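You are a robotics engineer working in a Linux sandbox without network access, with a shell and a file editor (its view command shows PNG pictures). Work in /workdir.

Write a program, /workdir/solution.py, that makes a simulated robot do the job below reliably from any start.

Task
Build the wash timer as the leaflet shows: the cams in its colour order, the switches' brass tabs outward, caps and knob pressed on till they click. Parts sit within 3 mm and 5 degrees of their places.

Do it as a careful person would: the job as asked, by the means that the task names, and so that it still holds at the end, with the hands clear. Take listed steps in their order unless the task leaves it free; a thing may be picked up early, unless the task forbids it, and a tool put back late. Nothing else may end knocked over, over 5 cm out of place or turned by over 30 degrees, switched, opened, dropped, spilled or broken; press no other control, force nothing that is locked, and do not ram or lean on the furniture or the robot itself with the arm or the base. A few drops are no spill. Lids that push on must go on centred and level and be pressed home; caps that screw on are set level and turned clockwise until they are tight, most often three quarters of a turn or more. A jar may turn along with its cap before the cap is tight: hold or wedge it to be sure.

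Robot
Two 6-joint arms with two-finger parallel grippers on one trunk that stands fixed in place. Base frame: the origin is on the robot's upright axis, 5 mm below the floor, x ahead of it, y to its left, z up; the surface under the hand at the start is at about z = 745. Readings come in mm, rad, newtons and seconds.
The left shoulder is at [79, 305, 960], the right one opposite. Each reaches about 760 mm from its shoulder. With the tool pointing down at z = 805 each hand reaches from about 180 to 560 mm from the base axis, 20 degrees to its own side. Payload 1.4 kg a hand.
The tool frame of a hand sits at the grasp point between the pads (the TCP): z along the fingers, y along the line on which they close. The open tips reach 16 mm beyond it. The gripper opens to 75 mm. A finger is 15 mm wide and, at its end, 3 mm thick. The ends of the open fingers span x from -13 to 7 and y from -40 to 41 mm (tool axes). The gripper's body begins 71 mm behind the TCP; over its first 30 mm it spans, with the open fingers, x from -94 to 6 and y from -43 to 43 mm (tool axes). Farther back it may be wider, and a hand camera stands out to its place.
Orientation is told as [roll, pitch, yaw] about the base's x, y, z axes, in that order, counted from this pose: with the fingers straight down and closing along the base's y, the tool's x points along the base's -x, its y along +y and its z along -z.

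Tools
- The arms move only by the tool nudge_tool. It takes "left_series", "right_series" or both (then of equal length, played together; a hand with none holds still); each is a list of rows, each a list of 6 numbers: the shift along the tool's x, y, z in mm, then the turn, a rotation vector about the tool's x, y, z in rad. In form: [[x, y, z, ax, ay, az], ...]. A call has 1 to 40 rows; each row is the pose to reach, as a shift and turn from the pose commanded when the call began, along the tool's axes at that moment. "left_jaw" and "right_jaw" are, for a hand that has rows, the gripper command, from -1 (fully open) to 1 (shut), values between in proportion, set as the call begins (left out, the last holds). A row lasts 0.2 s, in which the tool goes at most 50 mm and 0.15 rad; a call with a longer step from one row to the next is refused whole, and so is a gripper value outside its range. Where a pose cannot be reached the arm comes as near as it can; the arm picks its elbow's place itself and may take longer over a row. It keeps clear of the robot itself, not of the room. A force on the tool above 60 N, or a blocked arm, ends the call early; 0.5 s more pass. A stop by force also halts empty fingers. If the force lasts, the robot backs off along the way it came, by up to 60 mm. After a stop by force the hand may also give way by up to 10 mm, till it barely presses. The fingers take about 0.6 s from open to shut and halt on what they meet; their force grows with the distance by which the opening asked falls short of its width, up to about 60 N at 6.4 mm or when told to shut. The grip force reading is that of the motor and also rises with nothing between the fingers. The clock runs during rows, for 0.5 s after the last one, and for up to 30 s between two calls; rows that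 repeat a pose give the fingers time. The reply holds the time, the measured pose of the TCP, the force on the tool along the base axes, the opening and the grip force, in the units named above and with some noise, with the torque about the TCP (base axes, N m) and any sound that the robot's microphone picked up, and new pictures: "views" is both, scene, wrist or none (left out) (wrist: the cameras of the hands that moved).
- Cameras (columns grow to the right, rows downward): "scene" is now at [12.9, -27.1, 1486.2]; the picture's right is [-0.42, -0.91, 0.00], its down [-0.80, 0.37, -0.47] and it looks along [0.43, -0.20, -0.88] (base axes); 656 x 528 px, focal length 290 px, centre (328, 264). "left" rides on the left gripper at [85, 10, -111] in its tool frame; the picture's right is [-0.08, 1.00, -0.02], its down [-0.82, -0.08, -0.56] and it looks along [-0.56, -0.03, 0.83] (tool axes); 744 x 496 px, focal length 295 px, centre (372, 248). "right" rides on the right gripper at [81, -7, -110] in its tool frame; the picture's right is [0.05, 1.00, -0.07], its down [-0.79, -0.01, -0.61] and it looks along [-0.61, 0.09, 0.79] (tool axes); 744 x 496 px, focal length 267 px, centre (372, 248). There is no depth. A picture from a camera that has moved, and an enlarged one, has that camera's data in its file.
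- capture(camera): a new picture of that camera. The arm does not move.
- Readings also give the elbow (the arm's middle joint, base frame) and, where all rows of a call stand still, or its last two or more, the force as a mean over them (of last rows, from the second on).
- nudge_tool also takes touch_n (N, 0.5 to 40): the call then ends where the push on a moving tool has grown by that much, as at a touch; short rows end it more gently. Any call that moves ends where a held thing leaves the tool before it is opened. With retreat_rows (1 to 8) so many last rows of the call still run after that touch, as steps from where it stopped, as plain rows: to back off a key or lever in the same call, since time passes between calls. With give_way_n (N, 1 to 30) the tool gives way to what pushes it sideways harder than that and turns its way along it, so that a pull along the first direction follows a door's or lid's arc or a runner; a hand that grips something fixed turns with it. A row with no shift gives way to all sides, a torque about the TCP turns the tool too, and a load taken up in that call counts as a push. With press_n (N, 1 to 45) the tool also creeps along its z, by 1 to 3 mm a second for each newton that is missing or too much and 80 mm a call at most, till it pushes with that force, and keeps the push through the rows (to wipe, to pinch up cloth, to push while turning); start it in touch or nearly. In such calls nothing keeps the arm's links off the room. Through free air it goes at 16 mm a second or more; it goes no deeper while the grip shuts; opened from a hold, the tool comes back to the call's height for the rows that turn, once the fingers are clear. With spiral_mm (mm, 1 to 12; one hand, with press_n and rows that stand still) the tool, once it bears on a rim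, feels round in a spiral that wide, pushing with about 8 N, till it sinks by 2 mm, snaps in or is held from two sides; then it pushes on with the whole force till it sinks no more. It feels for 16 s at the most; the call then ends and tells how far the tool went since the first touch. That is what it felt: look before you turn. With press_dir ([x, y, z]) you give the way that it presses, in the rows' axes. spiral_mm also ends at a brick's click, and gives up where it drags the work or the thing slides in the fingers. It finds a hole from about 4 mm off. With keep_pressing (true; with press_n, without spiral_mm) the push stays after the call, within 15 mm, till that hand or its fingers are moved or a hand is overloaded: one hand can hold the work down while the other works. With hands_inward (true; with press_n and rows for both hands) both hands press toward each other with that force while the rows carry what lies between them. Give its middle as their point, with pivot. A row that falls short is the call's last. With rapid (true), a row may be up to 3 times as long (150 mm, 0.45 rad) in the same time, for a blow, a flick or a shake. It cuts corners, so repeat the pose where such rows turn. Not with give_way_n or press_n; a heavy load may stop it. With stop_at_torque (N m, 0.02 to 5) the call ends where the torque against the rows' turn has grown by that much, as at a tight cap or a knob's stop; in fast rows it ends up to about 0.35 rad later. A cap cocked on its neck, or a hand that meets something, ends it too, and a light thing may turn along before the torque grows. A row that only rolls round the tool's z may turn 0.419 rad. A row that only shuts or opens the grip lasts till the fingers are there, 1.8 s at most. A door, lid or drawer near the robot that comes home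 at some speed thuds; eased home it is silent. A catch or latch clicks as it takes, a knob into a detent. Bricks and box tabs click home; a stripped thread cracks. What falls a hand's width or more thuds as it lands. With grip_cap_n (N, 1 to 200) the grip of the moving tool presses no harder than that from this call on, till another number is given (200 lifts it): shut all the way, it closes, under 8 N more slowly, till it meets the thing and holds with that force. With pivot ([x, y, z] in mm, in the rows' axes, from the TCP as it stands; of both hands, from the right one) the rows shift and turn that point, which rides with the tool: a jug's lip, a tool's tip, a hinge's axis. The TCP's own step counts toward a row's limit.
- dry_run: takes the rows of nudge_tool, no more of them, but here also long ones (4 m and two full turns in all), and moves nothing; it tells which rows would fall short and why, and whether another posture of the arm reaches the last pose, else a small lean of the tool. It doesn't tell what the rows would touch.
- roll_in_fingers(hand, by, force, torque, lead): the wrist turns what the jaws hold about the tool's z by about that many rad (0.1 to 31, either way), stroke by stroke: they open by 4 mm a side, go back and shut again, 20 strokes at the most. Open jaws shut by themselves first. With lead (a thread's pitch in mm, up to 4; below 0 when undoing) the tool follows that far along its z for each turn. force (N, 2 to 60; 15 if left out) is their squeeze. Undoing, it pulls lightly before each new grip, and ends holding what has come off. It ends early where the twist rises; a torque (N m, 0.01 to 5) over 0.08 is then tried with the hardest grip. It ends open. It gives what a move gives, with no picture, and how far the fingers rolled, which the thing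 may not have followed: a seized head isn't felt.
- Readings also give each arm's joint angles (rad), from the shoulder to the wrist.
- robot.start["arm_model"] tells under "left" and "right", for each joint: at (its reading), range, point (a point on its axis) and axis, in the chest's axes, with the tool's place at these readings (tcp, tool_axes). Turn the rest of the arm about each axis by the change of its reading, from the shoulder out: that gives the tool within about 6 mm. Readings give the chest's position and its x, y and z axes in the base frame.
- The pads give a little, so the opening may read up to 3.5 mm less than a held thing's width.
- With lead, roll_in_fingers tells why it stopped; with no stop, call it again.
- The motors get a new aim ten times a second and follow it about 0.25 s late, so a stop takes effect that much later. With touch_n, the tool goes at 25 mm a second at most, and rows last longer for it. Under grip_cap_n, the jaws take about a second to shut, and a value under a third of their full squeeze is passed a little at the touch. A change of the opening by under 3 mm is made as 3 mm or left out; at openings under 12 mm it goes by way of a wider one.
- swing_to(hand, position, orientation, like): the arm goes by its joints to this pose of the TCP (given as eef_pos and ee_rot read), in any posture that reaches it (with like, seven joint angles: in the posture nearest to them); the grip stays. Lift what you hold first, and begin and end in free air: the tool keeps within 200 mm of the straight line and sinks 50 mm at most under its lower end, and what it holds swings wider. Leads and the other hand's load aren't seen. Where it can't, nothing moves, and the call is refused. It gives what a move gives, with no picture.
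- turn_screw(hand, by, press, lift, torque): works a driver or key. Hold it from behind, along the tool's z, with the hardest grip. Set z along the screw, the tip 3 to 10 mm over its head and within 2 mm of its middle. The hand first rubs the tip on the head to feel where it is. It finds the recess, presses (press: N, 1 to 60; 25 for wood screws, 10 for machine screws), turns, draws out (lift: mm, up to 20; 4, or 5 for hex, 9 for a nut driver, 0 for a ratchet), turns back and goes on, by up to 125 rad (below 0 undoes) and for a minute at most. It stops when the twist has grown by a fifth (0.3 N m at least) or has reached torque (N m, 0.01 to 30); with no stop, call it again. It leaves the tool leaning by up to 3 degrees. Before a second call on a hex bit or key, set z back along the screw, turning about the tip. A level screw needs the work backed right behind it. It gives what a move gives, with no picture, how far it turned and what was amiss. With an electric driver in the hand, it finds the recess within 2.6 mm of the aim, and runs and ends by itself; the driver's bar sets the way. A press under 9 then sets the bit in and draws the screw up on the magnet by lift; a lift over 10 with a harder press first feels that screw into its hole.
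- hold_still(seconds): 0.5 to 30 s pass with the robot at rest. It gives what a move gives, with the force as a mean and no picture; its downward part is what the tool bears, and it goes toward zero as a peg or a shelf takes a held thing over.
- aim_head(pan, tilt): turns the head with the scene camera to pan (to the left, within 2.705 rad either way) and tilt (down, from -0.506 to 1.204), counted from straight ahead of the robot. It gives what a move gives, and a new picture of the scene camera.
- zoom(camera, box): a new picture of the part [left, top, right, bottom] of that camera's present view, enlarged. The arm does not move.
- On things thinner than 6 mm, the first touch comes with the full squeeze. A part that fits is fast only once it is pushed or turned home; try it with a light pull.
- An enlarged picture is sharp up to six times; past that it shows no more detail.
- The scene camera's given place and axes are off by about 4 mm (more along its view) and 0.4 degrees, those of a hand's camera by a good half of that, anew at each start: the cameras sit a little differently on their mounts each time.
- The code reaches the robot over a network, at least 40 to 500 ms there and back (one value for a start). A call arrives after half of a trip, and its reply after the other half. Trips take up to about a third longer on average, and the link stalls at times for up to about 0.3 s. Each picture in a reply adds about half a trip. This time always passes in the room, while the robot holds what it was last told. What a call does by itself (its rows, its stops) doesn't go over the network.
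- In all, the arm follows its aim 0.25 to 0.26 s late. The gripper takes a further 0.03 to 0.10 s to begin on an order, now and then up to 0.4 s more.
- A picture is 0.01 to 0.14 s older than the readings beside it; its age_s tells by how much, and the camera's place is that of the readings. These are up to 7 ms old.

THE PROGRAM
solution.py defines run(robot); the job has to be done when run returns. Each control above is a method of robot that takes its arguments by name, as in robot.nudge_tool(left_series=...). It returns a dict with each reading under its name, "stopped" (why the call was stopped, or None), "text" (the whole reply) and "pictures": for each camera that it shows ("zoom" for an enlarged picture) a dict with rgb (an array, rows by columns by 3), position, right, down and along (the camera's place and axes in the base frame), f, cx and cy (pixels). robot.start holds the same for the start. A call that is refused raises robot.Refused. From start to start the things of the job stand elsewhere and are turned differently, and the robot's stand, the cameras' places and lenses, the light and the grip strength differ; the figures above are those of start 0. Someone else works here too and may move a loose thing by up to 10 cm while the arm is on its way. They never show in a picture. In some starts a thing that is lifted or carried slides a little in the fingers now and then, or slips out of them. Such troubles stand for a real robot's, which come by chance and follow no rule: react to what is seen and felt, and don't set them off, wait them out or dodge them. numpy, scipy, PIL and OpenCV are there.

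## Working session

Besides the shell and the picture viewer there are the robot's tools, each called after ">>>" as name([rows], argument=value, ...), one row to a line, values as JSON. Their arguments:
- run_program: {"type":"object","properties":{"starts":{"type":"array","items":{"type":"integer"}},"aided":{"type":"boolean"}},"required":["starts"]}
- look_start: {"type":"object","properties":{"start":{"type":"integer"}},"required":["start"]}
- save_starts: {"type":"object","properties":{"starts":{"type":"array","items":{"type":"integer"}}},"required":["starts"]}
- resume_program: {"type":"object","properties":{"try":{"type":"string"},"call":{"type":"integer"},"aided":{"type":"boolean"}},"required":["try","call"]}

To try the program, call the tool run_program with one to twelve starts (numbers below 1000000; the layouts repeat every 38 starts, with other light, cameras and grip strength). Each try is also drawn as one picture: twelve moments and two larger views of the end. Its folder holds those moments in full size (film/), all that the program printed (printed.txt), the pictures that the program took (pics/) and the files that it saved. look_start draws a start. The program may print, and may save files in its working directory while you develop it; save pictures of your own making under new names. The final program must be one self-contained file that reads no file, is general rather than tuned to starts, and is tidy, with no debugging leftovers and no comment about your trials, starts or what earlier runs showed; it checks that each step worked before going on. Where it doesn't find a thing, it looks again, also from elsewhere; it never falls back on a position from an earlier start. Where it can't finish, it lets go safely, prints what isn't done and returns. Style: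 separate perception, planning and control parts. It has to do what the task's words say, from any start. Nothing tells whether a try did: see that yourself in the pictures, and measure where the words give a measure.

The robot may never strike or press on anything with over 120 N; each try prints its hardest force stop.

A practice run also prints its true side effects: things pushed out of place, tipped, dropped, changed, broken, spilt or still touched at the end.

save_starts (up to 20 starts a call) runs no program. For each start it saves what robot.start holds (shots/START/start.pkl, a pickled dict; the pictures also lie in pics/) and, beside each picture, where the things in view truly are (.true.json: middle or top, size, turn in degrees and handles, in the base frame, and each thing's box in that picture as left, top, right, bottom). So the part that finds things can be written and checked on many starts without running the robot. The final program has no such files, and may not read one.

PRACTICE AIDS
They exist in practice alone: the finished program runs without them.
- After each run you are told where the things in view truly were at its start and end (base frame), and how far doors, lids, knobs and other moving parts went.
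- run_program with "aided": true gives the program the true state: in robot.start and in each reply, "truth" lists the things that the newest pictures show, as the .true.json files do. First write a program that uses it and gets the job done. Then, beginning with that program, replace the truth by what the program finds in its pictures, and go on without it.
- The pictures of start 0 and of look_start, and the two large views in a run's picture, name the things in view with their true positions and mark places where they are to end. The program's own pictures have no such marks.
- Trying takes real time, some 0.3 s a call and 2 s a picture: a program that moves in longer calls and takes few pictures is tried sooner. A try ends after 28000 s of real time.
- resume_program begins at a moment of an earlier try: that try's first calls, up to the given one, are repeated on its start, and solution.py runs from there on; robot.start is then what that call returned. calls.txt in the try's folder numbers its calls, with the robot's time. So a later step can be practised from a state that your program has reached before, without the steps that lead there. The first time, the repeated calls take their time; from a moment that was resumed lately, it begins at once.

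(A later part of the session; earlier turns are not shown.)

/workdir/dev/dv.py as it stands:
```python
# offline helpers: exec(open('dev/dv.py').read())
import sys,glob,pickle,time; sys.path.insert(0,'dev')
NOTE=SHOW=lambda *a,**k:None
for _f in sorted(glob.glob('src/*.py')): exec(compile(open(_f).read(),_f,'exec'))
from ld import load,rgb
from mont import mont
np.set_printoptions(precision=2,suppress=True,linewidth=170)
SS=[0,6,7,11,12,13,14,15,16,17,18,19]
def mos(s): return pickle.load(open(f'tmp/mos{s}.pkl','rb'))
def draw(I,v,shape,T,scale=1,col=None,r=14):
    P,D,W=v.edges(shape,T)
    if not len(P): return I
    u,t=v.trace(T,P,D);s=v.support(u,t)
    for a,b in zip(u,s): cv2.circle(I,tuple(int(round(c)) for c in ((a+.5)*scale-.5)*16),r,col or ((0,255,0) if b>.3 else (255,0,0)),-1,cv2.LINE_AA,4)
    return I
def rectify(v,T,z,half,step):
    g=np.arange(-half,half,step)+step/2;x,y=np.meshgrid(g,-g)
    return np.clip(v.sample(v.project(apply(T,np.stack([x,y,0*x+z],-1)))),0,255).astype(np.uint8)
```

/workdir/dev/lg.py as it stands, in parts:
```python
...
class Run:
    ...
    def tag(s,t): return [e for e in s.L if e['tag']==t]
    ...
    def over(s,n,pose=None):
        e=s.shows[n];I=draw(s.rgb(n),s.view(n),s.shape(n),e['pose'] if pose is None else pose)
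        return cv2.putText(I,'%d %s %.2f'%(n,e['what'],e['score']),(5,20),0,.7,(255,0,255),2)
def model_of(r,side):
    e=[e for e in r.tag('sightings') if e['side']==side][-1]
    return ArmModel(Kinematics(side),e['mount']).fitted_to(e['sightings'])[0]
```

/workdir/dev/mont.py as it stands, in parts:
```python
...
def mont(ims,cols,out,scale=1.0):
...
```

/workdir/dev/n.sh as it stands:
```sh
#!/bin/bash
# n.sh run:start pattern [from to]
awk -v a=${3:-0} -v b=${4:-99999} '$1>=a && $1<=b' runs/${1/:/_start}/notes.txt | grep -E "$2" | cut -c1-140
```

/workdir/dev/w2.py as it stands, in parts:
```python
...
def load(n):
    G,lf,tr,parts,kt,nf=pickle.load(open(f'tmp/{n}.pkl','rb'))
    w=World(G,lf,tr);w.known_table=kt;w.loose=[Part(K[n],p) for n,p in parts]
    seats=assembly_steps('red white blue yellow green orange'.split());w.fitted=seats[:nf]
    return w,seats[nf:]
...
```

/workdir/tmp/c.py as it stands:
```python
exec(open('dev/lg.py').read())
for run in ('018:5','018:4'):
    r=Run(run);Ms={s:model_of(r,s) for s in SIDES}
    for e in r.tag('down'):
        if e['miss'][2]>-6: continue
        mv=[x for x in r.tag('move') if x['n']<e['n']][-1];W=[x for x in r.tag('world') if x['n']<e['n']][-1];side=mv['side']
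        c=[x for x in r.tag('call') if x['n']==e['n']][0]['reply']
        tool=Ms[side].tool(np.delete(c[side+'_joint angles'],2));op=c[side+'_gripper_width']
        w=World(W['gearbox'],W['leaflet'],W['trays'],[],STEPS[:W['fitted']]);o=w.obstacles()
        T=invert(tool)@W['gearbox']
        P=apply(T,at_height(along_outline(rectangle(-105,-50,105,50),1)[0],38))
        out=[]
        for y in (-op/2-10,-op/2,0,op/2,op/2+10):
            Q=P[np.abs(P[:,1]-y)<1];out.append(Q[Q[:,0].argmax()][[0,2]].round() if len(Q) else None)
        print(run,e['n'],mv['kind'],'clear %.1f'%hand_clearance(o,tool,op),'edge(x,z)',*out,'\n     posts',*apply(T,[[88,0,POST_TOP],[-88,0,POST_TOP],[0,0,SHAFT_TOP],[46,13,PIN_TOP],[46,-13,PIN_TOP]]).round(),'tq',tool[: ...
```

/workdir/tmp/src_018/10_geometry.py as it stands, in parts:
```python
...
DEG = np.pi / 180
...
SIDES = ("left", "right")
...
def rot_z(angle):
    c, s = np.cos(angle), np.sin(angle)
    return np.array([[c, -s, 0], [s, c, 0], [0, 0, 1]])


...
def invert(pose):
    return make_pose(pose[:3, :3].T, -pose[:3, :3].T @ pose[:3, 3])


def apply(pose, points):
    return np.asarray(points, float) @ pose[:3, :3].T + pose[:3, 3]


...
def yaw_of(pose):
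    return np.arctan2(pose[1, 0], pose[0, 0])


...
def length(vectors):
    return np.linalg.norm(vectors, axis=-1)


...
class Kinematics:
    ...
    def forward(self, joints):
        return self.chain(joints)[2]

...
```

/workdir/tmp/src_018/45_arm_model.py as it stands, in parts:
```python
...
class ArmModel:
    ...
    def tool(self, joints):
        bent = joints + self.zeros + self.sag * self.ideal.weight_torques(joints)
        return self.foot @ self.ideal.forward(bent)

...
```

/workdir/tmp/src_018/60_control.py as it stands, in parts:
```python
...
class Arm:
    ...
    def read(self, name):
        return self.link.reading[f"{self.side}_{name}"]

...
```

```bash
cd /workdir && dev/n.sh 018:1 "move |trouble|down|set |free" 350 400 | head; dev/n.sh 018:1 "move |trouble|down|set |free|survey" 515 570; sed -i "s/for run in ('018:5','018:4')/for run in sys.argv[1:]/" tmp/c.py; python3 tmp/c.py 018:1 | sed 's/  */ /g'; python3 - <<'E'
exec(open('dev/lg.py').read())
r=Run('018:1');ns=[n for n,e in r.shows.items() if 530<e['n']<552 and e['what']=='free']
mont([cv2.resize(r.over(n),(400,266)) for n in ns],4,'tmp/m.png')
E
```

```text
368 move kind=yellow cam side=right cost=2.53 tilt=26.00 stop=True
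371 move kind=yellow cam side=right cost=2.59 tilt=26.00 stop=True
377 down miss=[-6.48 -4.09 -9.92 -0.75 1.49 -0.29]
379 trouble what=the fingers missed the yellow cam
395 move kind=yellow cam side=right cost=2.63 tilt=26.00 stop=True
522 move kind=switch side=right cost=3.11 tilt=-24.00 stop=True
529 down miss=[-0.66 -0.53 0.74 -0.04 -0.01 -0.32]
536   (free pic 244 score 35.00)
536 trouble what=something lies where a part was to be set down
541   (free pic 246 score 53.00)
541 trouble what=(freeing) something lies where a part was to be set down
545   (free pic 248 score 47.00)
545 trouble what=(freeing) something lies where a part was to be set down
549   (free pic 250 score 23.00)
551 set d=[1.31 7.12 2.15 1.92 0.11 -0.17]
568 survey g=0.93 n=9 of=9 trays=[383.1 -586.6 -11.1 461.5 -8.10 -8.13] low=[(0.77, 'pillar')]
568 move kind=switch side=right cost=0.02 tilt=10.00 stop=False
018:1 377 yellow cam clear 15.4 edge(x,z) [ 283. -156.] [ 288. -158.] [ 302. -166.] [ 317. -175.] [ 321. -177.] 
 posts [ 179. -82. -186.] [ 251. 73. -227.] [ 210. -5. -215.] [ 194. -39. -174.] [ 215. -51. -184.] tq [ 0.03 0.17 -0.04]
```

View /workdir/tmp/m.png

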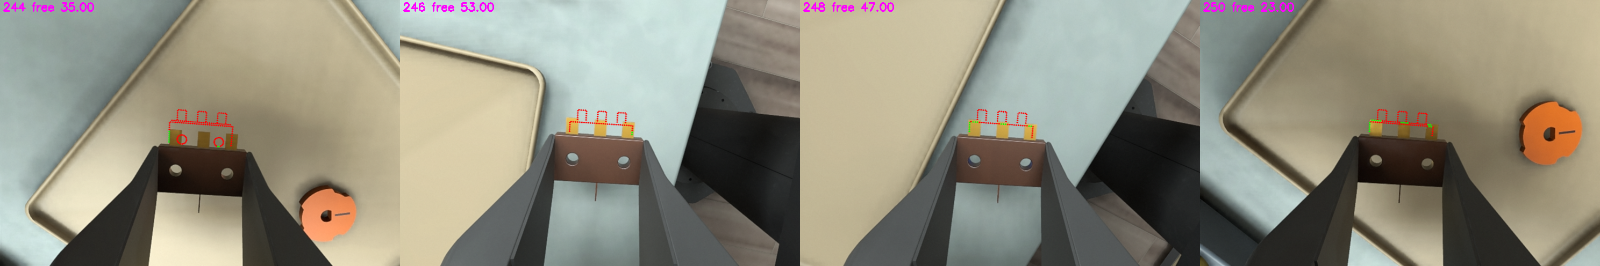

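```bash
cd /workdir && dev/n.sh 018:1 "survey" 0 400;  dev/n.sh 018:1 "seen|trail" 340 400; python3 - <<'E'
exec(open('dev/lg.py').read())
r=Run('018:1');ns=[n for n,e in r.shows.items() if 368<e['n']<400 and e['what']=='lying']
mont([cv2.resize(r.over(n),(400,266)) for n in ns[:4]],4,'tmp/m.png')
E
grep -n "def solids_of" -A8 src/*.py; grep -n "def hull_planes" -A6 src/*.py
```

```text
17 survey g=0.93 n=20 of=20 trays=[381.9 -582.9 -12.1 455.6 -6.61 -9.13] low=[(0.73, 'ratchet wheel')]
395 survey g=0.93 n=12 of=12 trays=[383.1 -586.6 -11.1 463.6 -2.61 -9.13] low=[(0.79, 'pillar')]
371 seen d=[13.0 2.72 2.77 -0.10 -0.33 -0.16]
374 seen d=[4.27 0.60 5.72 -0.13 -0.63 0.12]
376 seen2 d=[-1.11 0.60 -2.36 0.14 0.16 -0.14] miss=[1.90 0.57 1.30 0.33 -0.46 -0.24]
398 seen d=[10.4 4.15 4.29 0.02 -0.62 -0.04]
400 seen2 d=[0.70 -0.82 -0.96 0.01 0.05 -0.06] miss=[-0.45 -0.05 1.02 -0.12 0.50 0.03]
src/20_shapes.py:88:def solids_of(shape, pose):
src/20_shapes.py-89-    return [moved_planes(pose, prism.planes) for prism in shape if prism.planes is not None]
src/20_shapes.py-90-
src/20_shapes.py-91-
src/20_shapes.py-92-PLATE = 8.0                                       # thickness of all flat parts
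src/20_shapes.py-93-DECK, PLINTH = 38.0, 46.0                         # heights on the gearbox
src/20_shapes.py-94-SHAFT_TOP, POST_TOP, PIN_TOP = 123.7, 114.3, 95.7
src/20_shapes.py-95-POST_X, PIN_X, PIN_Y = 88.0, 46.0, 13.0
src/20_shapes.py-96-PILLAR = 58.0
src/10_geometry.py:137:def hull_planes(points):
src/10_geometry.py-138-    """A convex solid as rows (normal, offset): inside is where normal . p <= offset."""
src/10_geometry.py-139-    equations = np.unique(ConvexHull(points).equations.round(5), axis=0)
src/10_geometry.py-140-    return equations * [1, 1, 1, -1]
src/10_geometry.py-141-
src/10_geometry.py-142-
src/10_geometry.py-143-def moved_planes(pose, planes):
```

View /workdir/tmp/m.png

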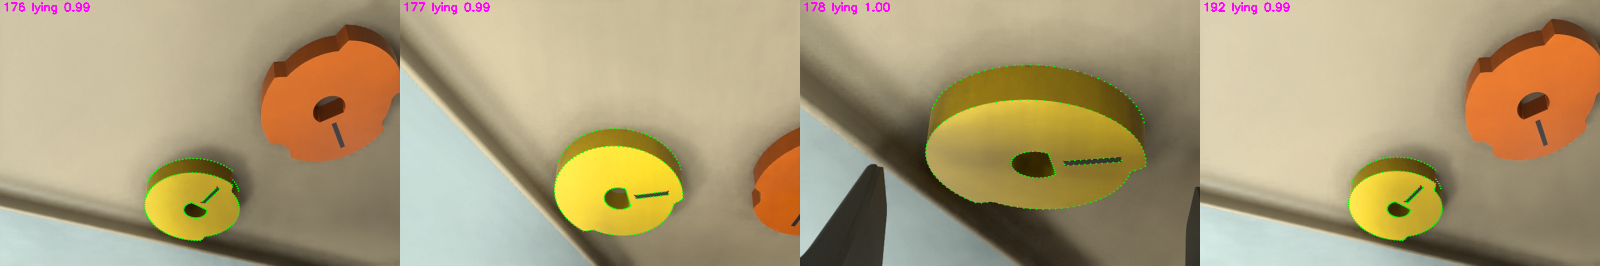

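```bash
cd /workdir && cat > tmp/c2.py <<'E'
exec(open('dev/lg.py').read())
for run in sys.argv[1:]:
    r=Run(run);d=np.array([e['d'] for e in r.tag('seen')]);print(run,np.sort(length(d[:,:2]))[::-1][:9].round(),'med %.1f'%np.median(length(d[:,:2])),'z',d[:,2].min().round(),d[:,2].max().round())
r=Run('018:1');W=r.tag('world')[0];print(W['gearbox'][:3,3],yaw_of(W['gearbox'])/DEG,[(n,p[:3,3].round()) for n,p in W['loose'] if 'cam' in n or 'ratch' in n])
print([(e['kind'],e['pose'][:3,3].round()) for e in r.shows.values() if e['what']=='lying' and ('cam' in e['kind'] or 'rat' in e['kind'])][::2])
E
python3 tmp/c2.py 014:{2,3,6,7,9,10,11,12} 018:{1,4,5,8,15,16,17,18} | sed 's/  */ /g;s/array//g'; dev/n.sh 018:1 calibrated
```

```text
014:2 [8. 8. 7. 7. 6. 5. 5. 4. 4.] med 3.4 z -4.0 6.0
014:3 [12. 11. 9. 6. 6. 4. 4. 4. 4.] med 2.6 z -3.0 4.0
014:6 [7. 6. 5. 5. 5. 5. 5. 5. 5.] med 3.3 z -3.0 4.0
014:7 [12. 10. 10. 9. 7. 7. 7. 7. 7.] med 4.2 z -3.0 8.0
014:9 [19. 18. 18. 11. 10. 9. 9. 7. 7.] med 4.6 z -5.0 6.0
014:10 [9. 7. 6. 5. 5. 5. 5. 4. 4.] med 2.5 z -4.0 3.0
014:11 [8. 7. 6. 6. 6. 6. 6. 6. 5.] med 4.2 z -7.0 2.0
014:12 [7. 5. 5. 5. 4. 4. 4. 4. 4.] med 2.4 z -6.0 4.0
018:1 [19. 13. 11. 5. 5. 5. 4. 4. 3.] med 3.0 z -1.0 6.0
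018:4 [11. 9. 8. 5. 4. 4. 2. 2. 2.] med 1.5 z -3.0 4.0
018:5 [11. 6. 6. 6. 4. 3. 3. 3. 3.] med 1.8 z -1.0 5.0
018:8 [16. 9. 8. 7. 6. 6. 6. 5. 5.] med 2.2 z -9.0 5.0
018:15 [3. 3. 3. 3. 3. 2. 2. 2. 2.] med 1.2 z -3.0 1.0
018:16 [12. 5. 4. 4. 3. 3. 3. 3. 3.] med 2.2 z -3.0 4.0
018:17 [5. 4. 3. 3. 3. 3. 2. 2. 2.] med 1.5 z -1.0 2.0
018:18 [9. 9. 3. 3. 3. 3. 3. 2. 2.] med 1.9 z -2.0 4.0
[ 395.2 -244.42 741.22] -12.598319433457892 [('blue cam', ([284., 1., 741.])), ('orange cam', ([501., 9., 745.])), ('red cam', ([440., -12., 745.])), ('yellow cam', ([562., -29., 745.])), ('green cam', ([444., 165., 741.])), ('white cam', ([355., -78., 745.])), ('ratchet wheel', ([434., -92., 745.]))]
[('ratchet wheel', ([436., -89., 745.])), ('red cam', ([441., -10., 746.])), ('white cam', ([360., -78., 745.])), ('blue cam', ([286., 4., 741.])), ('yellow cam', ([575., -26., 748.])), ('yellow cam', ([578., -25., 749.])), ('yellow cam', ([580., -20., 749.])), ('yellow cam', ([396., 6., 745.])), ('green cam', ([447., 167., 741.])), ('green cam', ([396., 5., 745.])), ('orange cam', ([526., 17., 750.]))]
37 calibrated worst=[0.93 0.95 0.73 1.44 1.79 3.26 1.84 1.47 0.63 1.04] zeros=[0.79 0.30 0.11 2.60 1.21 3.17] mount=[0.12 -0.08 0.78]
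60 calibrated worst=[1.12 2.37 1.52 2.61 1.03 1.56 3.17 1.22 1.56 0.63] zeros=[-0.42 0.01 -0.14 4.75 -0.52 -3.12] mount=[2.45 -0.62 -0.31]
```

```bash
cd /workdir && cat > tmp/c3.py <<'E'
exec(open('dev/lg.py').read())
R=[]
for run in sys.argv[1:]:
    r=Run(run);Ms={s:model_of(r,s) for s in SIDES};W0=r.tag('world')[0];last=None;side=None
    for e in r.L:
        if e['tag']=='call' and 'time' in e['reply']: last=e['reply']
        if e['tag']=='move': side=e['side']
        if e['tag']=='show' and e['what']=='lying' and e['score']>.85:
            q=np.delete(last[side+'_joint angles'],2);M=Ms[side]
            p=(M.tool(q)@M.mount@invert(e['cam'])@e['pose'])[:3,3]
            h=min((P[:3,3] for n,P in W0['loose'] if n==e['kind']),key=lambda a:length(a-p))
            if length(h-p)<32: R.append((run,side,q,p-h,M.tool(q)[:3,3]-M.ideal.forward(q)[:3,3],M.tool(q),M.zeros,np.array(last[side+'_eef_pos'])-M.ideal.forward(q)[:3,3]))
pickle.dump(R,open('tmp/c3.pkl','wb'))
E
python3 tmp/c3.py 014:{2,3,6,7,9,10,11,12} 018:{1,4,5,8,15,16,17,18}; python3 - <<'E'
exec(open('dev/lg.py').read())
R=pickle.load(open('tmp/c3.pkl','rb'));print(len(R))
R.sort(key=lambda x:x[2][2])
for run,side,q,res,err,T,z,dd in R[:44]:
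    B=rot_z(q[0]);print('%-6s'%run,side[0],'el%3.0f'%(q[2]/DEG),'q4 %3.0f'%(q[3]/DEG),'res',(res@B).round(),'err',(err@B).round(),'z4 %.1f'%(z[3]/DEG),dd.round())
for lo,hi in((40,50),(50,60),(60,80),(80,100),(100,150)):
    a=np.array([x[3]@rot_z(x[2][0]) for x in R if lo<x[2][2]/DEG<=hi]);print(lo,hi,len(a),np.median(a,0).round(1),np.percentile(np.abs(a),90,0).round(1))
E
```

```text
666
014:2  r el 25 q4  80 res [2. 1. 1.] err [ 0. -7. -8.] z4 0.1 [0. 0. 0.]
014:12 l el 26 q4  37 res [-12.  -2.  -2.] err [ 8. -8. -3.] z4 -0.7 [0. 0. 1.]
014:10 r el 26 q4  69 res [3. 6. 2.] err [ 5. -1. -9.] z4 2.3 [ 0. -0.  0.]
014:9  r el 27 q4  80 res [10.  2.  4.] err [-6. -4.  3.] z4 3.0 [-0. -0.  0.]
014:9  r el 27 q4  56 res [21.  5.  3.] err [ -9. -10.  -2.] z4 3.0 [-0.  0. -0.]
014:9  r el 27 q4  58 res [-11.  -3.   4.] err [-7. -6.  0.] z4 3.0 [-0. -0. -1.]
014:6  r el 27 q4  74 res [2. 1. 1.] err [-3. -7. -9.] z4 1.2 [ 0. -0. -0.]
014:9  r el 28 q4  76 res [7. 4. 3.] err [-5. -4.  3.] z4 3.0 [ 0.  0. -0.]
014:2  r el 28 q4  62 res [ 0.  3. -0.] err [-2. -5. -7.] z4 0.1 [ 0. -1.  0.]
014:9  r el 28 q4  63 res [19.  6.  3.] err [-9. -9. -1.] z4 3.0 [ 1. -0. -0.]
014:11 l el 28 q4  81 res [-0. -2. -0.] err [-4.  3. -1.] z4 1.4 [ 0. -0. -0.]
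014:3  r el 28 q4  62 res [-6. -6.  2.] err [1. 5. 3.] z4 -0.6 [ 0. -0. -0.]
014:6  r el 29 q4  68 res [ 2. -1.  1.] err [-3. -7. -9.] z4 1.2 [ 0. -0.  0.]
014:7  r el 29 q4  79 res [ 9. -6.  2.] err [-12. -17.  -7.] z4 3.7 [ 0.  0. -0.]
014:2  r el 29 q4  57 res [ 1.  3. -0.] err [-2. -6. -7.] z4 0.1 [ 0. -1. -0.]
014:3  r el 29 q4  65 res [-26.   1.   1.] err [4. 3. 3.] z4 -0.6 [-0. -0. -1.]
014:9  r el 30 q4  53 res [-13.   1.   4.] err [-6. -6.  1.] z4 3.0 [-0. -0.  0.]
014:9  r el 30 q4  74 res [9. 5. 4.] err [-5. -4.  3.] z4 3.0 [-0. -1. -1.]
014:6  r el 30 q4  64 res [-27.   0.  -2.] err [-4. -1. -8.] z4 1.2 [-0.  0. -0.]
014:9  r el 30 q4  64 res [19.  2.  1.] err [-9. -9. -1.] z4 3.0 [-0.  0. -1.]
014:3  r el 30 q4  76 res [-2. -3.  2.] err [4. 3. 3.] z4 -0.6 [0. 0. 0.]
018:16 r el 31 q4  54 res [ 4. -1.  0.] err [-3. -4. -9.] z4 2.4 [-0.  0.  0.]
018:18 r el 31 q4  82 res [-0.  1.  0.] err [-4. -6.  1.] z4 -1.6 [-0. -0. -1.]
014:9  r el 31 q4  69 res [7. 6. 4.] err [-4. -4.  3.] z4 3.0 [-0.  0.  0.]
014:2  l el 31 q4  70 res [ 1. -1.  2.] err [ 4. -7. -3.] z4 -0.6 [ 0.  0. -0.]
018:4  r el 32 q4  81 res [1. 7. 2.] err [-13.  -0.  -2.] z4 -4.4 [ 0.  0. -0.]
018:18 r el 32 q4  72 res [-2. -1.  1.] err [-3. -9. -1.] z4 -1.6 [-0. -0. -0.]
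014:7  r el 32 q4  72 res [ 9. -8.  2.] err [-12. -18.  -7.] z4 3.7 [ 0. -0. -0.]
014:10 r el 32 q4  61 res [3. 5. 3.] err [ 5. -1. -8.] z4 2.3 [ 0. -0.  0.]
014:3  r el 32 q4  79 res [-7. -6.  2.] err [5. 1. 3.] z4 -0.6 [ 0. -0.  0.]
018:18 r el 32 q4  59 res [-25.  -1.  -2.] err [-7. -5.  3.] z4 -1.6 [-0. -0. -0.]
014:12 l el 33 q4  63 res [2. 1. 1.] err [-4. -6. -2.] z4 -0.7 [-0. -0.  0.]
018:18 r el 33 q4  80 res [-2. -2.  1.] err [-5. -7. -1.] z4 -1.6 [-0. -0. -0.]
018:4  l el 33 q4  76 res [-1. -3. -2.] err [-10.  11.  -2.] z4 -0.3 [-0.  0.  0.]
014:10 r el 33 q4  43 res [0. 1. 2.] err [  4.  -1. -12.] z4 2.3 [ 0.  0. -0.]
014:12 l el 33 q4  71 res [1. 1. 1.] err [-3. -7. -2.] z4 -0.7 [ 0.  0. -0.]
018:1  r el 33 q4  64 res [25. -4.  6.] err [-11. -18. -12.] z4 4.8 [ 1. -0.  0.]
018:16 r el 34 q4  58 res [ 2.  1. -1.] err [-3. -3. -9.] z4 2.4 [-0.  0.  1.]
018:18 r el 34 q4  62 res [ 8. -1.  0.] err [-2.  4. -2.] z4 -1.6 [ 0.  0. -0.]
014:3  l el 34 q4  70 res [-1. -2.  2.] err [0. 3. 2.] z4 -2.1 [-0.  1. -1.]
018:18 r el 34 q4  68 res [8. 1. 1.] err [-2.  4. -2.] z4 -1.6 [ 0. -0. -0.]
018:16 r el 34 q4  61 res [7. 7. 4.] err [-0. 13. -7.] z4 2.4 [ 0. -0.  0.]
018:8  r el 34 q4  74 res [-2.  3.  4.] err [3. 1. 3.] z4 -2.4 [-0. -0.  0.]
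014:7  l el 34 q4  68 res [ 9. -2.  1.] err [ 0. -8. -1.] z4 1.8 [0. 0. 0.]
40 50 109 [ 0.7 -0.5 -0.4] [12.1  5.3  2.9]
50 60 102 [ 0.5 -0.  -0.4] [4.1 4.3 1.7]
60 80 104 [ 0.4  0.4 -0.3] [7.6 3.7 1.9]
80 100 121 [ 0.2  0.1 -0.2] [3.5 5.  1.6]
100 150 151 [ 1.5 -0.4 -0.2] [4.8 4.4 1.5]
```

```bash
cd /workdir && grep -n "^class Kinematics" -A62 src/10_geometry.py | cut -d- -f2- ; python3 - <<'E'
exec(open('dev/lg.py').read())
R=pickle.load(open('tmp/c3.pkl','rb'))
for key in (('018:1','right'),('014:7','right'),('018:4','right'),('014:9','right')):
    M=model_of(Run(key[0]),key[1]);print(key,M.zeros/DEG,apply(M.foot,M.ideal.shoulder)-M.ideal.shoulder)
    a=sorted([x for x in R if x[:2]==key and x[2][2]>45*DEG],key=lambda x:x[2][0])[::3]
    print('   ',' '.join('%d/%d%s'%(x[2][0]/DEG,x[2][2]/DEG,(x[3]@rot_z(x[2][0])).round().astype(int)) for x in a))
E
```

```text
156:class Kinematics:
    """The six joints of one arm."""

    LOW = np.array([-2.583, -1.536, 0.035, -1.536, 0.035, -2.059])
    HIGH = np.array([3.019, 2.059, 3.054, 1.536, 3.107, 2.059])
    UPPER_ARM, WRIST, SHOULDER_OFFSET = 264.0, 74.0, 20.0
    FOREARM = np.array([-60.0, 0.0, 245.0])
    ELBOW_OFFSET, LEAST_ELBOW = np.arctan2(60, 245), 0.58
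    TOOL = np.array([44.0, 0.0, 166.3])

    def __init__(self, side):
        self.sign = 1 if side == "right" else -1
        self.shoulder = SHOULDERS[side]

    def chain(self, joints):
        """A point on each joint's axis, the axes, and the pose of the tool."""
        rotation = rot_z(self.sign * joints[0])
        point = self.shoulder + rotation[:, 0] * self.SHOULDER_OFFSET
        points, axes = [self.shoulder], [UP * self.sign]
        for angle, link in zip(joints[1:4], (UP * self.UPPER_ARM, self.FOREARM, UP * self.WRIST)):
            points.append(point)
            axes.append(rotation[:, 1])
            rotation = rotation @ rot_y(angle)
            point = point + rotation @ link
        rotation = rotation @ rot_x(self.sign * (joints[4] - np.pi / 2))
        points += [point, point]
        axes += [self.sign * rotation[:, 0], self.sign * rotation[:, 2]]
        rotation = rotation @ rot_z(self.sign * joints[5])
        return np.array(points), np.array(axes), make_pose(rotation, point + rotation @ self.TOOL)

    def forward(self, joints):
        return self.chain(joints)[2]

    def jacobian(self, joints, point):
        """Shift of a point (given in the tool frame) and turn of the tool, per joint angle."""
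        points, axes, tool = self.chain(joints)
        return np.c_[np.cross(axes, apply(tool, point) - points), axes].T

    def weight_torques(self, joints):
        """Roughly what the arm's own weight puts on each joint, in N m."""
        points, axes, tool = self.chain(joints)
        centres = np.vstack([(points[1:5] + points[2:6]) / 2, points[5] + 75 * tool[:3, 2]])
        weights = np.array([14.4, 9.6, 4.6, 3.9, 6.9]) * np.triu(np.ones((6, 5)), -1)
        levers = (weights @ centres - weights.sum(1)[:, None] * points) / 1000
        return levers[:, 0] * axes[:, 1] - levers[:, 1] * axes[:, 0]

    def inverse(self, pose):
        """Joint angles for a pose of the tool; the arm falls short where that is too far off."""
        wrist = pose[:3, 3] - pose[:3, :3] @ self.TOOL - self.shoulder
        swing = np.arctan2(wrist[1], wrist[0])
        rest = rot_z(-swing) @ pose[:3, :3]
        pitch = np.arctan2(rest[0, 2], rest[2, 2]) % (2 * np.pi)
        rest = rot_y(-pitch) @ rest
        side = np.arctan2(-rest[1, 2], rest[2, 2])
        rest = rot_x(-side) @ rest
        out = np.hypot(*wrist[:2]) - self.SHOULDER_OFFSET - self.WRIST * np.sin(pitch)
        up = wrist[2] - self.WRIST * np.cos(pitch)
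        upper, fore = self.UPPER_ARM, length(self.FOREARM)
        reach = upper**2 + fore**2 + 2 * upper * fore * np.cos(self.LEAST_ELBOW - self.ELBOW_OFFSET)
        out = min(out, np.sqrt(max(reach - up**2, 0)))
        bend = np.arccos(np.clip((out**2 + up**2 - upper**2 - fore**2) / (2 * upper * fore), -1, 1))
        lift = np.arctan2(out, up) - np.arctan2(fore * np.sin(bend), upper + fore * np.cos(bend))
        elbow = bend + self.ELBOW_OFFSET
('018:1', 'right') [-0.42  0.01 -0.14  4.75 -0.52 -3.12] [ 13.71  -5.92 -11.99]
    -70/116[2 0 1] -53/99[-2 -1  1] -46/82[-2 -1  1] -42/123[ 2 -3 -1] -40/105[ 0 -1  0] -35/91[ 0 -2  0] -26/88[ 0 -3  0] 30/90[ 3  2 -1] 32/51[13 -3  2] 39/66[2 3 0] 57/105[ 3  1 -1]
('014:7', 'right') [-0.58  0.32 -0.76  3.72 -0.76 -2.82] [12.34 -4.1  -4.55]
    -25/114[ 4 -2  0] -19/66[ 8  2 -1] -13/51[-16 -10  -1] -11/100[3 1 0] -10/66[ 2  2 -1] -2/101[-31  -6  -1] 5/57[ 4 -4  0] 6/74[ 6  2 -1]
('018:4', 'right') [-0.01  0.25  0.23 -4.37  1.03 -1.22] [-28.12   6.83   0.13]
    -19/107[-1  1 -1] -14/116[ 5 13  0] -9/48[1 9 3] -4/94[-2  0 -1] -3/69[ 9  8 -2] 3/88[-2  2 -1] 6/134[-1  1  0] 12/108[-1  1 -3]
('014:9', 'right') [-0.32  0.27 -0.73  3.   -0.27 -1.25] [ 3.93 -3.1  -1.8 ]
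    -28/117[ 3 -3 -1] -26/64[ 5 -6  2] -16/48[ 3 -2  1] -11/99[1 1 0] -2/75[-18  -6   2] 0/53[ 1 -4  0] 0/57[ 1 -3  1] 62/60[2 0 1]
```

```bash
cd /workdir && python3 - <<'E' | sed 's/  */ /g'
exec(open('dev/lg.py').read())
R=pickle.load(open('tmp/c3.pkl','rb'))
for key in (('018:1','right'),('014:9','right'),('014:7','right')):
    a=sorted([x for x in R if x[:2]==key and x[2][2]<72*DEG and (x[3]@rot_z(x[2][0]))[0]>-5],key=lambda x:x[2][2])[:14]
    for x in a: print(key[0],(x[2]/DEG).round().astype(int),(x[3]@rot_z(x[2][0])).round().astype(int),'z %d'%x[5][2,3])
E
```

```text
018:1 [ 35 66 33 64 76 -46] [25 -4 6] z 830
018:1 [ 35 67 35 57 83 -17] [24 -6 4] z 821
018:1 [ 36 68 41 48 84 -17] [22 -4 3] z 780
018:1 [ 28 62 43 45 81 -16] [17 -2 6] z 831
018:1 [ 32 63 43 46 101 27] [20 0 3] z 823
018:1 [ 32 67 45 38 102 27] [20 -3 3] z 778
018:1 [ 28 66 49 37 81 -16] [16 -3 3] z 778
018:1 [ 32 59 52 42 102 29] [13 -3 2] z 821
018:1 [-42 53 60 55 84 -39] [-1 -4 1] z 827
018:1 [ 40 49 67 50 86 -19] [2 3 0] z 827
018:1 [-42 54 68 46 85 -39] [-1 -4 1] z 784
018:1 [ 40 54 71 43 86 -19] [3 2 0] z 774
014:9 [-14 71 27 80 90 107] [10 2 4] z 838
014:9 [ 40 75 27 56 85 -15] [21 5 3] z 794
014:9 [-22 70 28 76 81 -67] [7 4 3] z 835
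014:9 [ 39 70 28 63 83 -21] [19 6 3] z 834
014:9 [-13 75 30 74 90 108] [9 5 4] z 787
014:9 [ 39 70 30 64 80 -32] [19 2 1] z 826
014:9 [-20 73 31 69 81 -67] [7 6 4] z 790
014:9 [-16 65 36 57 90 1] [ 7 -3 4] z 841
014:9 [-15 67 44 48 90 0] [ 5 -2 0] z 792
014:9 [-17 60 49 60 87 -14] [ 3 -2 1] z 828
014:9 [-1 60 52 37 95 10] [ 4 -3 0] z 829
014:9 [-16 62 54 52 88 -14] [ 3 -1 0] z 789
014:9 [ 0 55 54 69 90 -29] [ 1 -4 0] z 852
014:9 [ 63 56 56 65 80 -83] [2 2 1] z 823
014:7 [ 52 67 29 79 100 89] [ 9 -6 2] z 843
014:7 [ 51 72 32 72 100 88] [ 9 -8 2] z 790
014:7 [65 66 35 57 92 7] [ 3 -1 2] z 828
014:7 [64 68 42 49 91 7] [ 2 -2 -1] z 781
014:7 [ 5 52 57 58 91 8] [ 4 -4 0] z 853
014:7 [ 6 53 59 54 92 8] [ 4 -1 -1] z 833
014:7 [-10 51 63 53 87 -12] [2 1 0] z 836
014:7 [-20 50 65 47 80 -29] [8 0 1] z 838
014:7 [-20 56 66 40 81 -30] [ 8 2 -1] z 787
014:7 [-10 55 67 46 88 -12] [ 2 2 -1] z 786
014:7 [ 6 48 72 27 95 11] [ 6 -2 -1] z 834
```

```bash
cd /workdir; python3 - <<'E' | sed 's/  */ /g'
exec(open('dev/lg.py').read())
D=[];S=[]
for run in ['014:%d'%k for k in (2,3,6,7,9,10,11,12)]+['018:%d'%k for k in (1,4,5,8,15,16,17,18)]:
    L=[e for e in Run(run).L if e['tag'] in('down','taken','trouble','set','move')]
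    for a,b in zip(L,L[1:]):
        if a['tag']=='move': k=a['kind']
        if a['tag']=='down' and k!='SLIDE': D.append((round(a['miss'][2],1),b['tag'][:2],k[:3]))
        if a['tag']=='set': S.append(a['d'][2])
D.sort();print(len(D),' '.join('%s%s-%s'%d for d in D[:28]),D[-3:]);print(np.sort(S).round(1))
E
```

```text
475 -17.1tr-bri -12.6tr-ora -12.2tr-rat -12.1tr-rat -12.0tr-whi -11.1tr-whi -10.9tr-gre -10.7tr-blu -10.7tr-gre -10.3tr-blu -9.9tr-yel -9.0tr-dia -7.2tr-swi -6.3tr-ora -3.6ta-gre -3.5ta-cap -3.4ta-cap -3.3ta-cap -3.3ta-whi -3.0ta-dia -3.0ta-pil -3.0ta-pil -3.0ta-red -3.0ta-swi -2.9ta-cap -2.9ta-yel -2.8ta-bri -2.8ta-rat [(np.float64(4.5), 'ta', 'swi'), (np.float64(6.4), 'ta', 'pil'), (np.float64(6.8), 'ta', 'pil')]
[-2.8 -2.7 -2.5 -2.1 -1.7 -1.3 -1.3 -1.3 -1.2 -1.1 -1.1 -1.1 -1.1 -1. -1. -1. -0.9 -0.9 -0.9 -0.9 -0.9 -0.8 -0.8 -0.8 -0.8 -0.8 -0.7 -0.7 -0.7 -0.7 -0.7 -0.7 -0.7
 -0.7 -0.7 -0.6 -0.6 -0.6 -0.6 -0.6 -0.6 -0.5 -0.5 -0.5 -0.5 -0.5 -0.5 -0.5 -0.4 -0.4 -0.4 -0.4 -0.4 -0.4 -0.4 -0.4 -0.4 -0.3 -0.3 -0.3 -0.3 -0.2 -0.2 -0.2 -0.2 -0.2
 -0.2 -0.1 -0.1 -0.1 -0.1 -0.1 -0.1 -0.1 -0. -0. 0. 0. 0. 0. 0. 0. 0. 0. 0.1 0.1 0.1 0.1 0.1 0.1 0.1 0.1 0.2 0.2 0.3 0.3 0.3 0.3 0.3
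 0.3 0.3 0.4 0.4 0.4 0.4 0.4 0.5 0.5 0.5 0.5 0.5 0.5 0.6 0.7 0.8 0.8 0.8 0.9 1. 1. 1. 1. 1.1 1.1 1.2 1.2 1.2 1.2 1.4 1.4 1.4 1.4
 1.7 1.8 1.9 1.9 1.9 2. 2.1 2.2 2.8 3. 3.2 7.8 9. 9.5 14.3]
```

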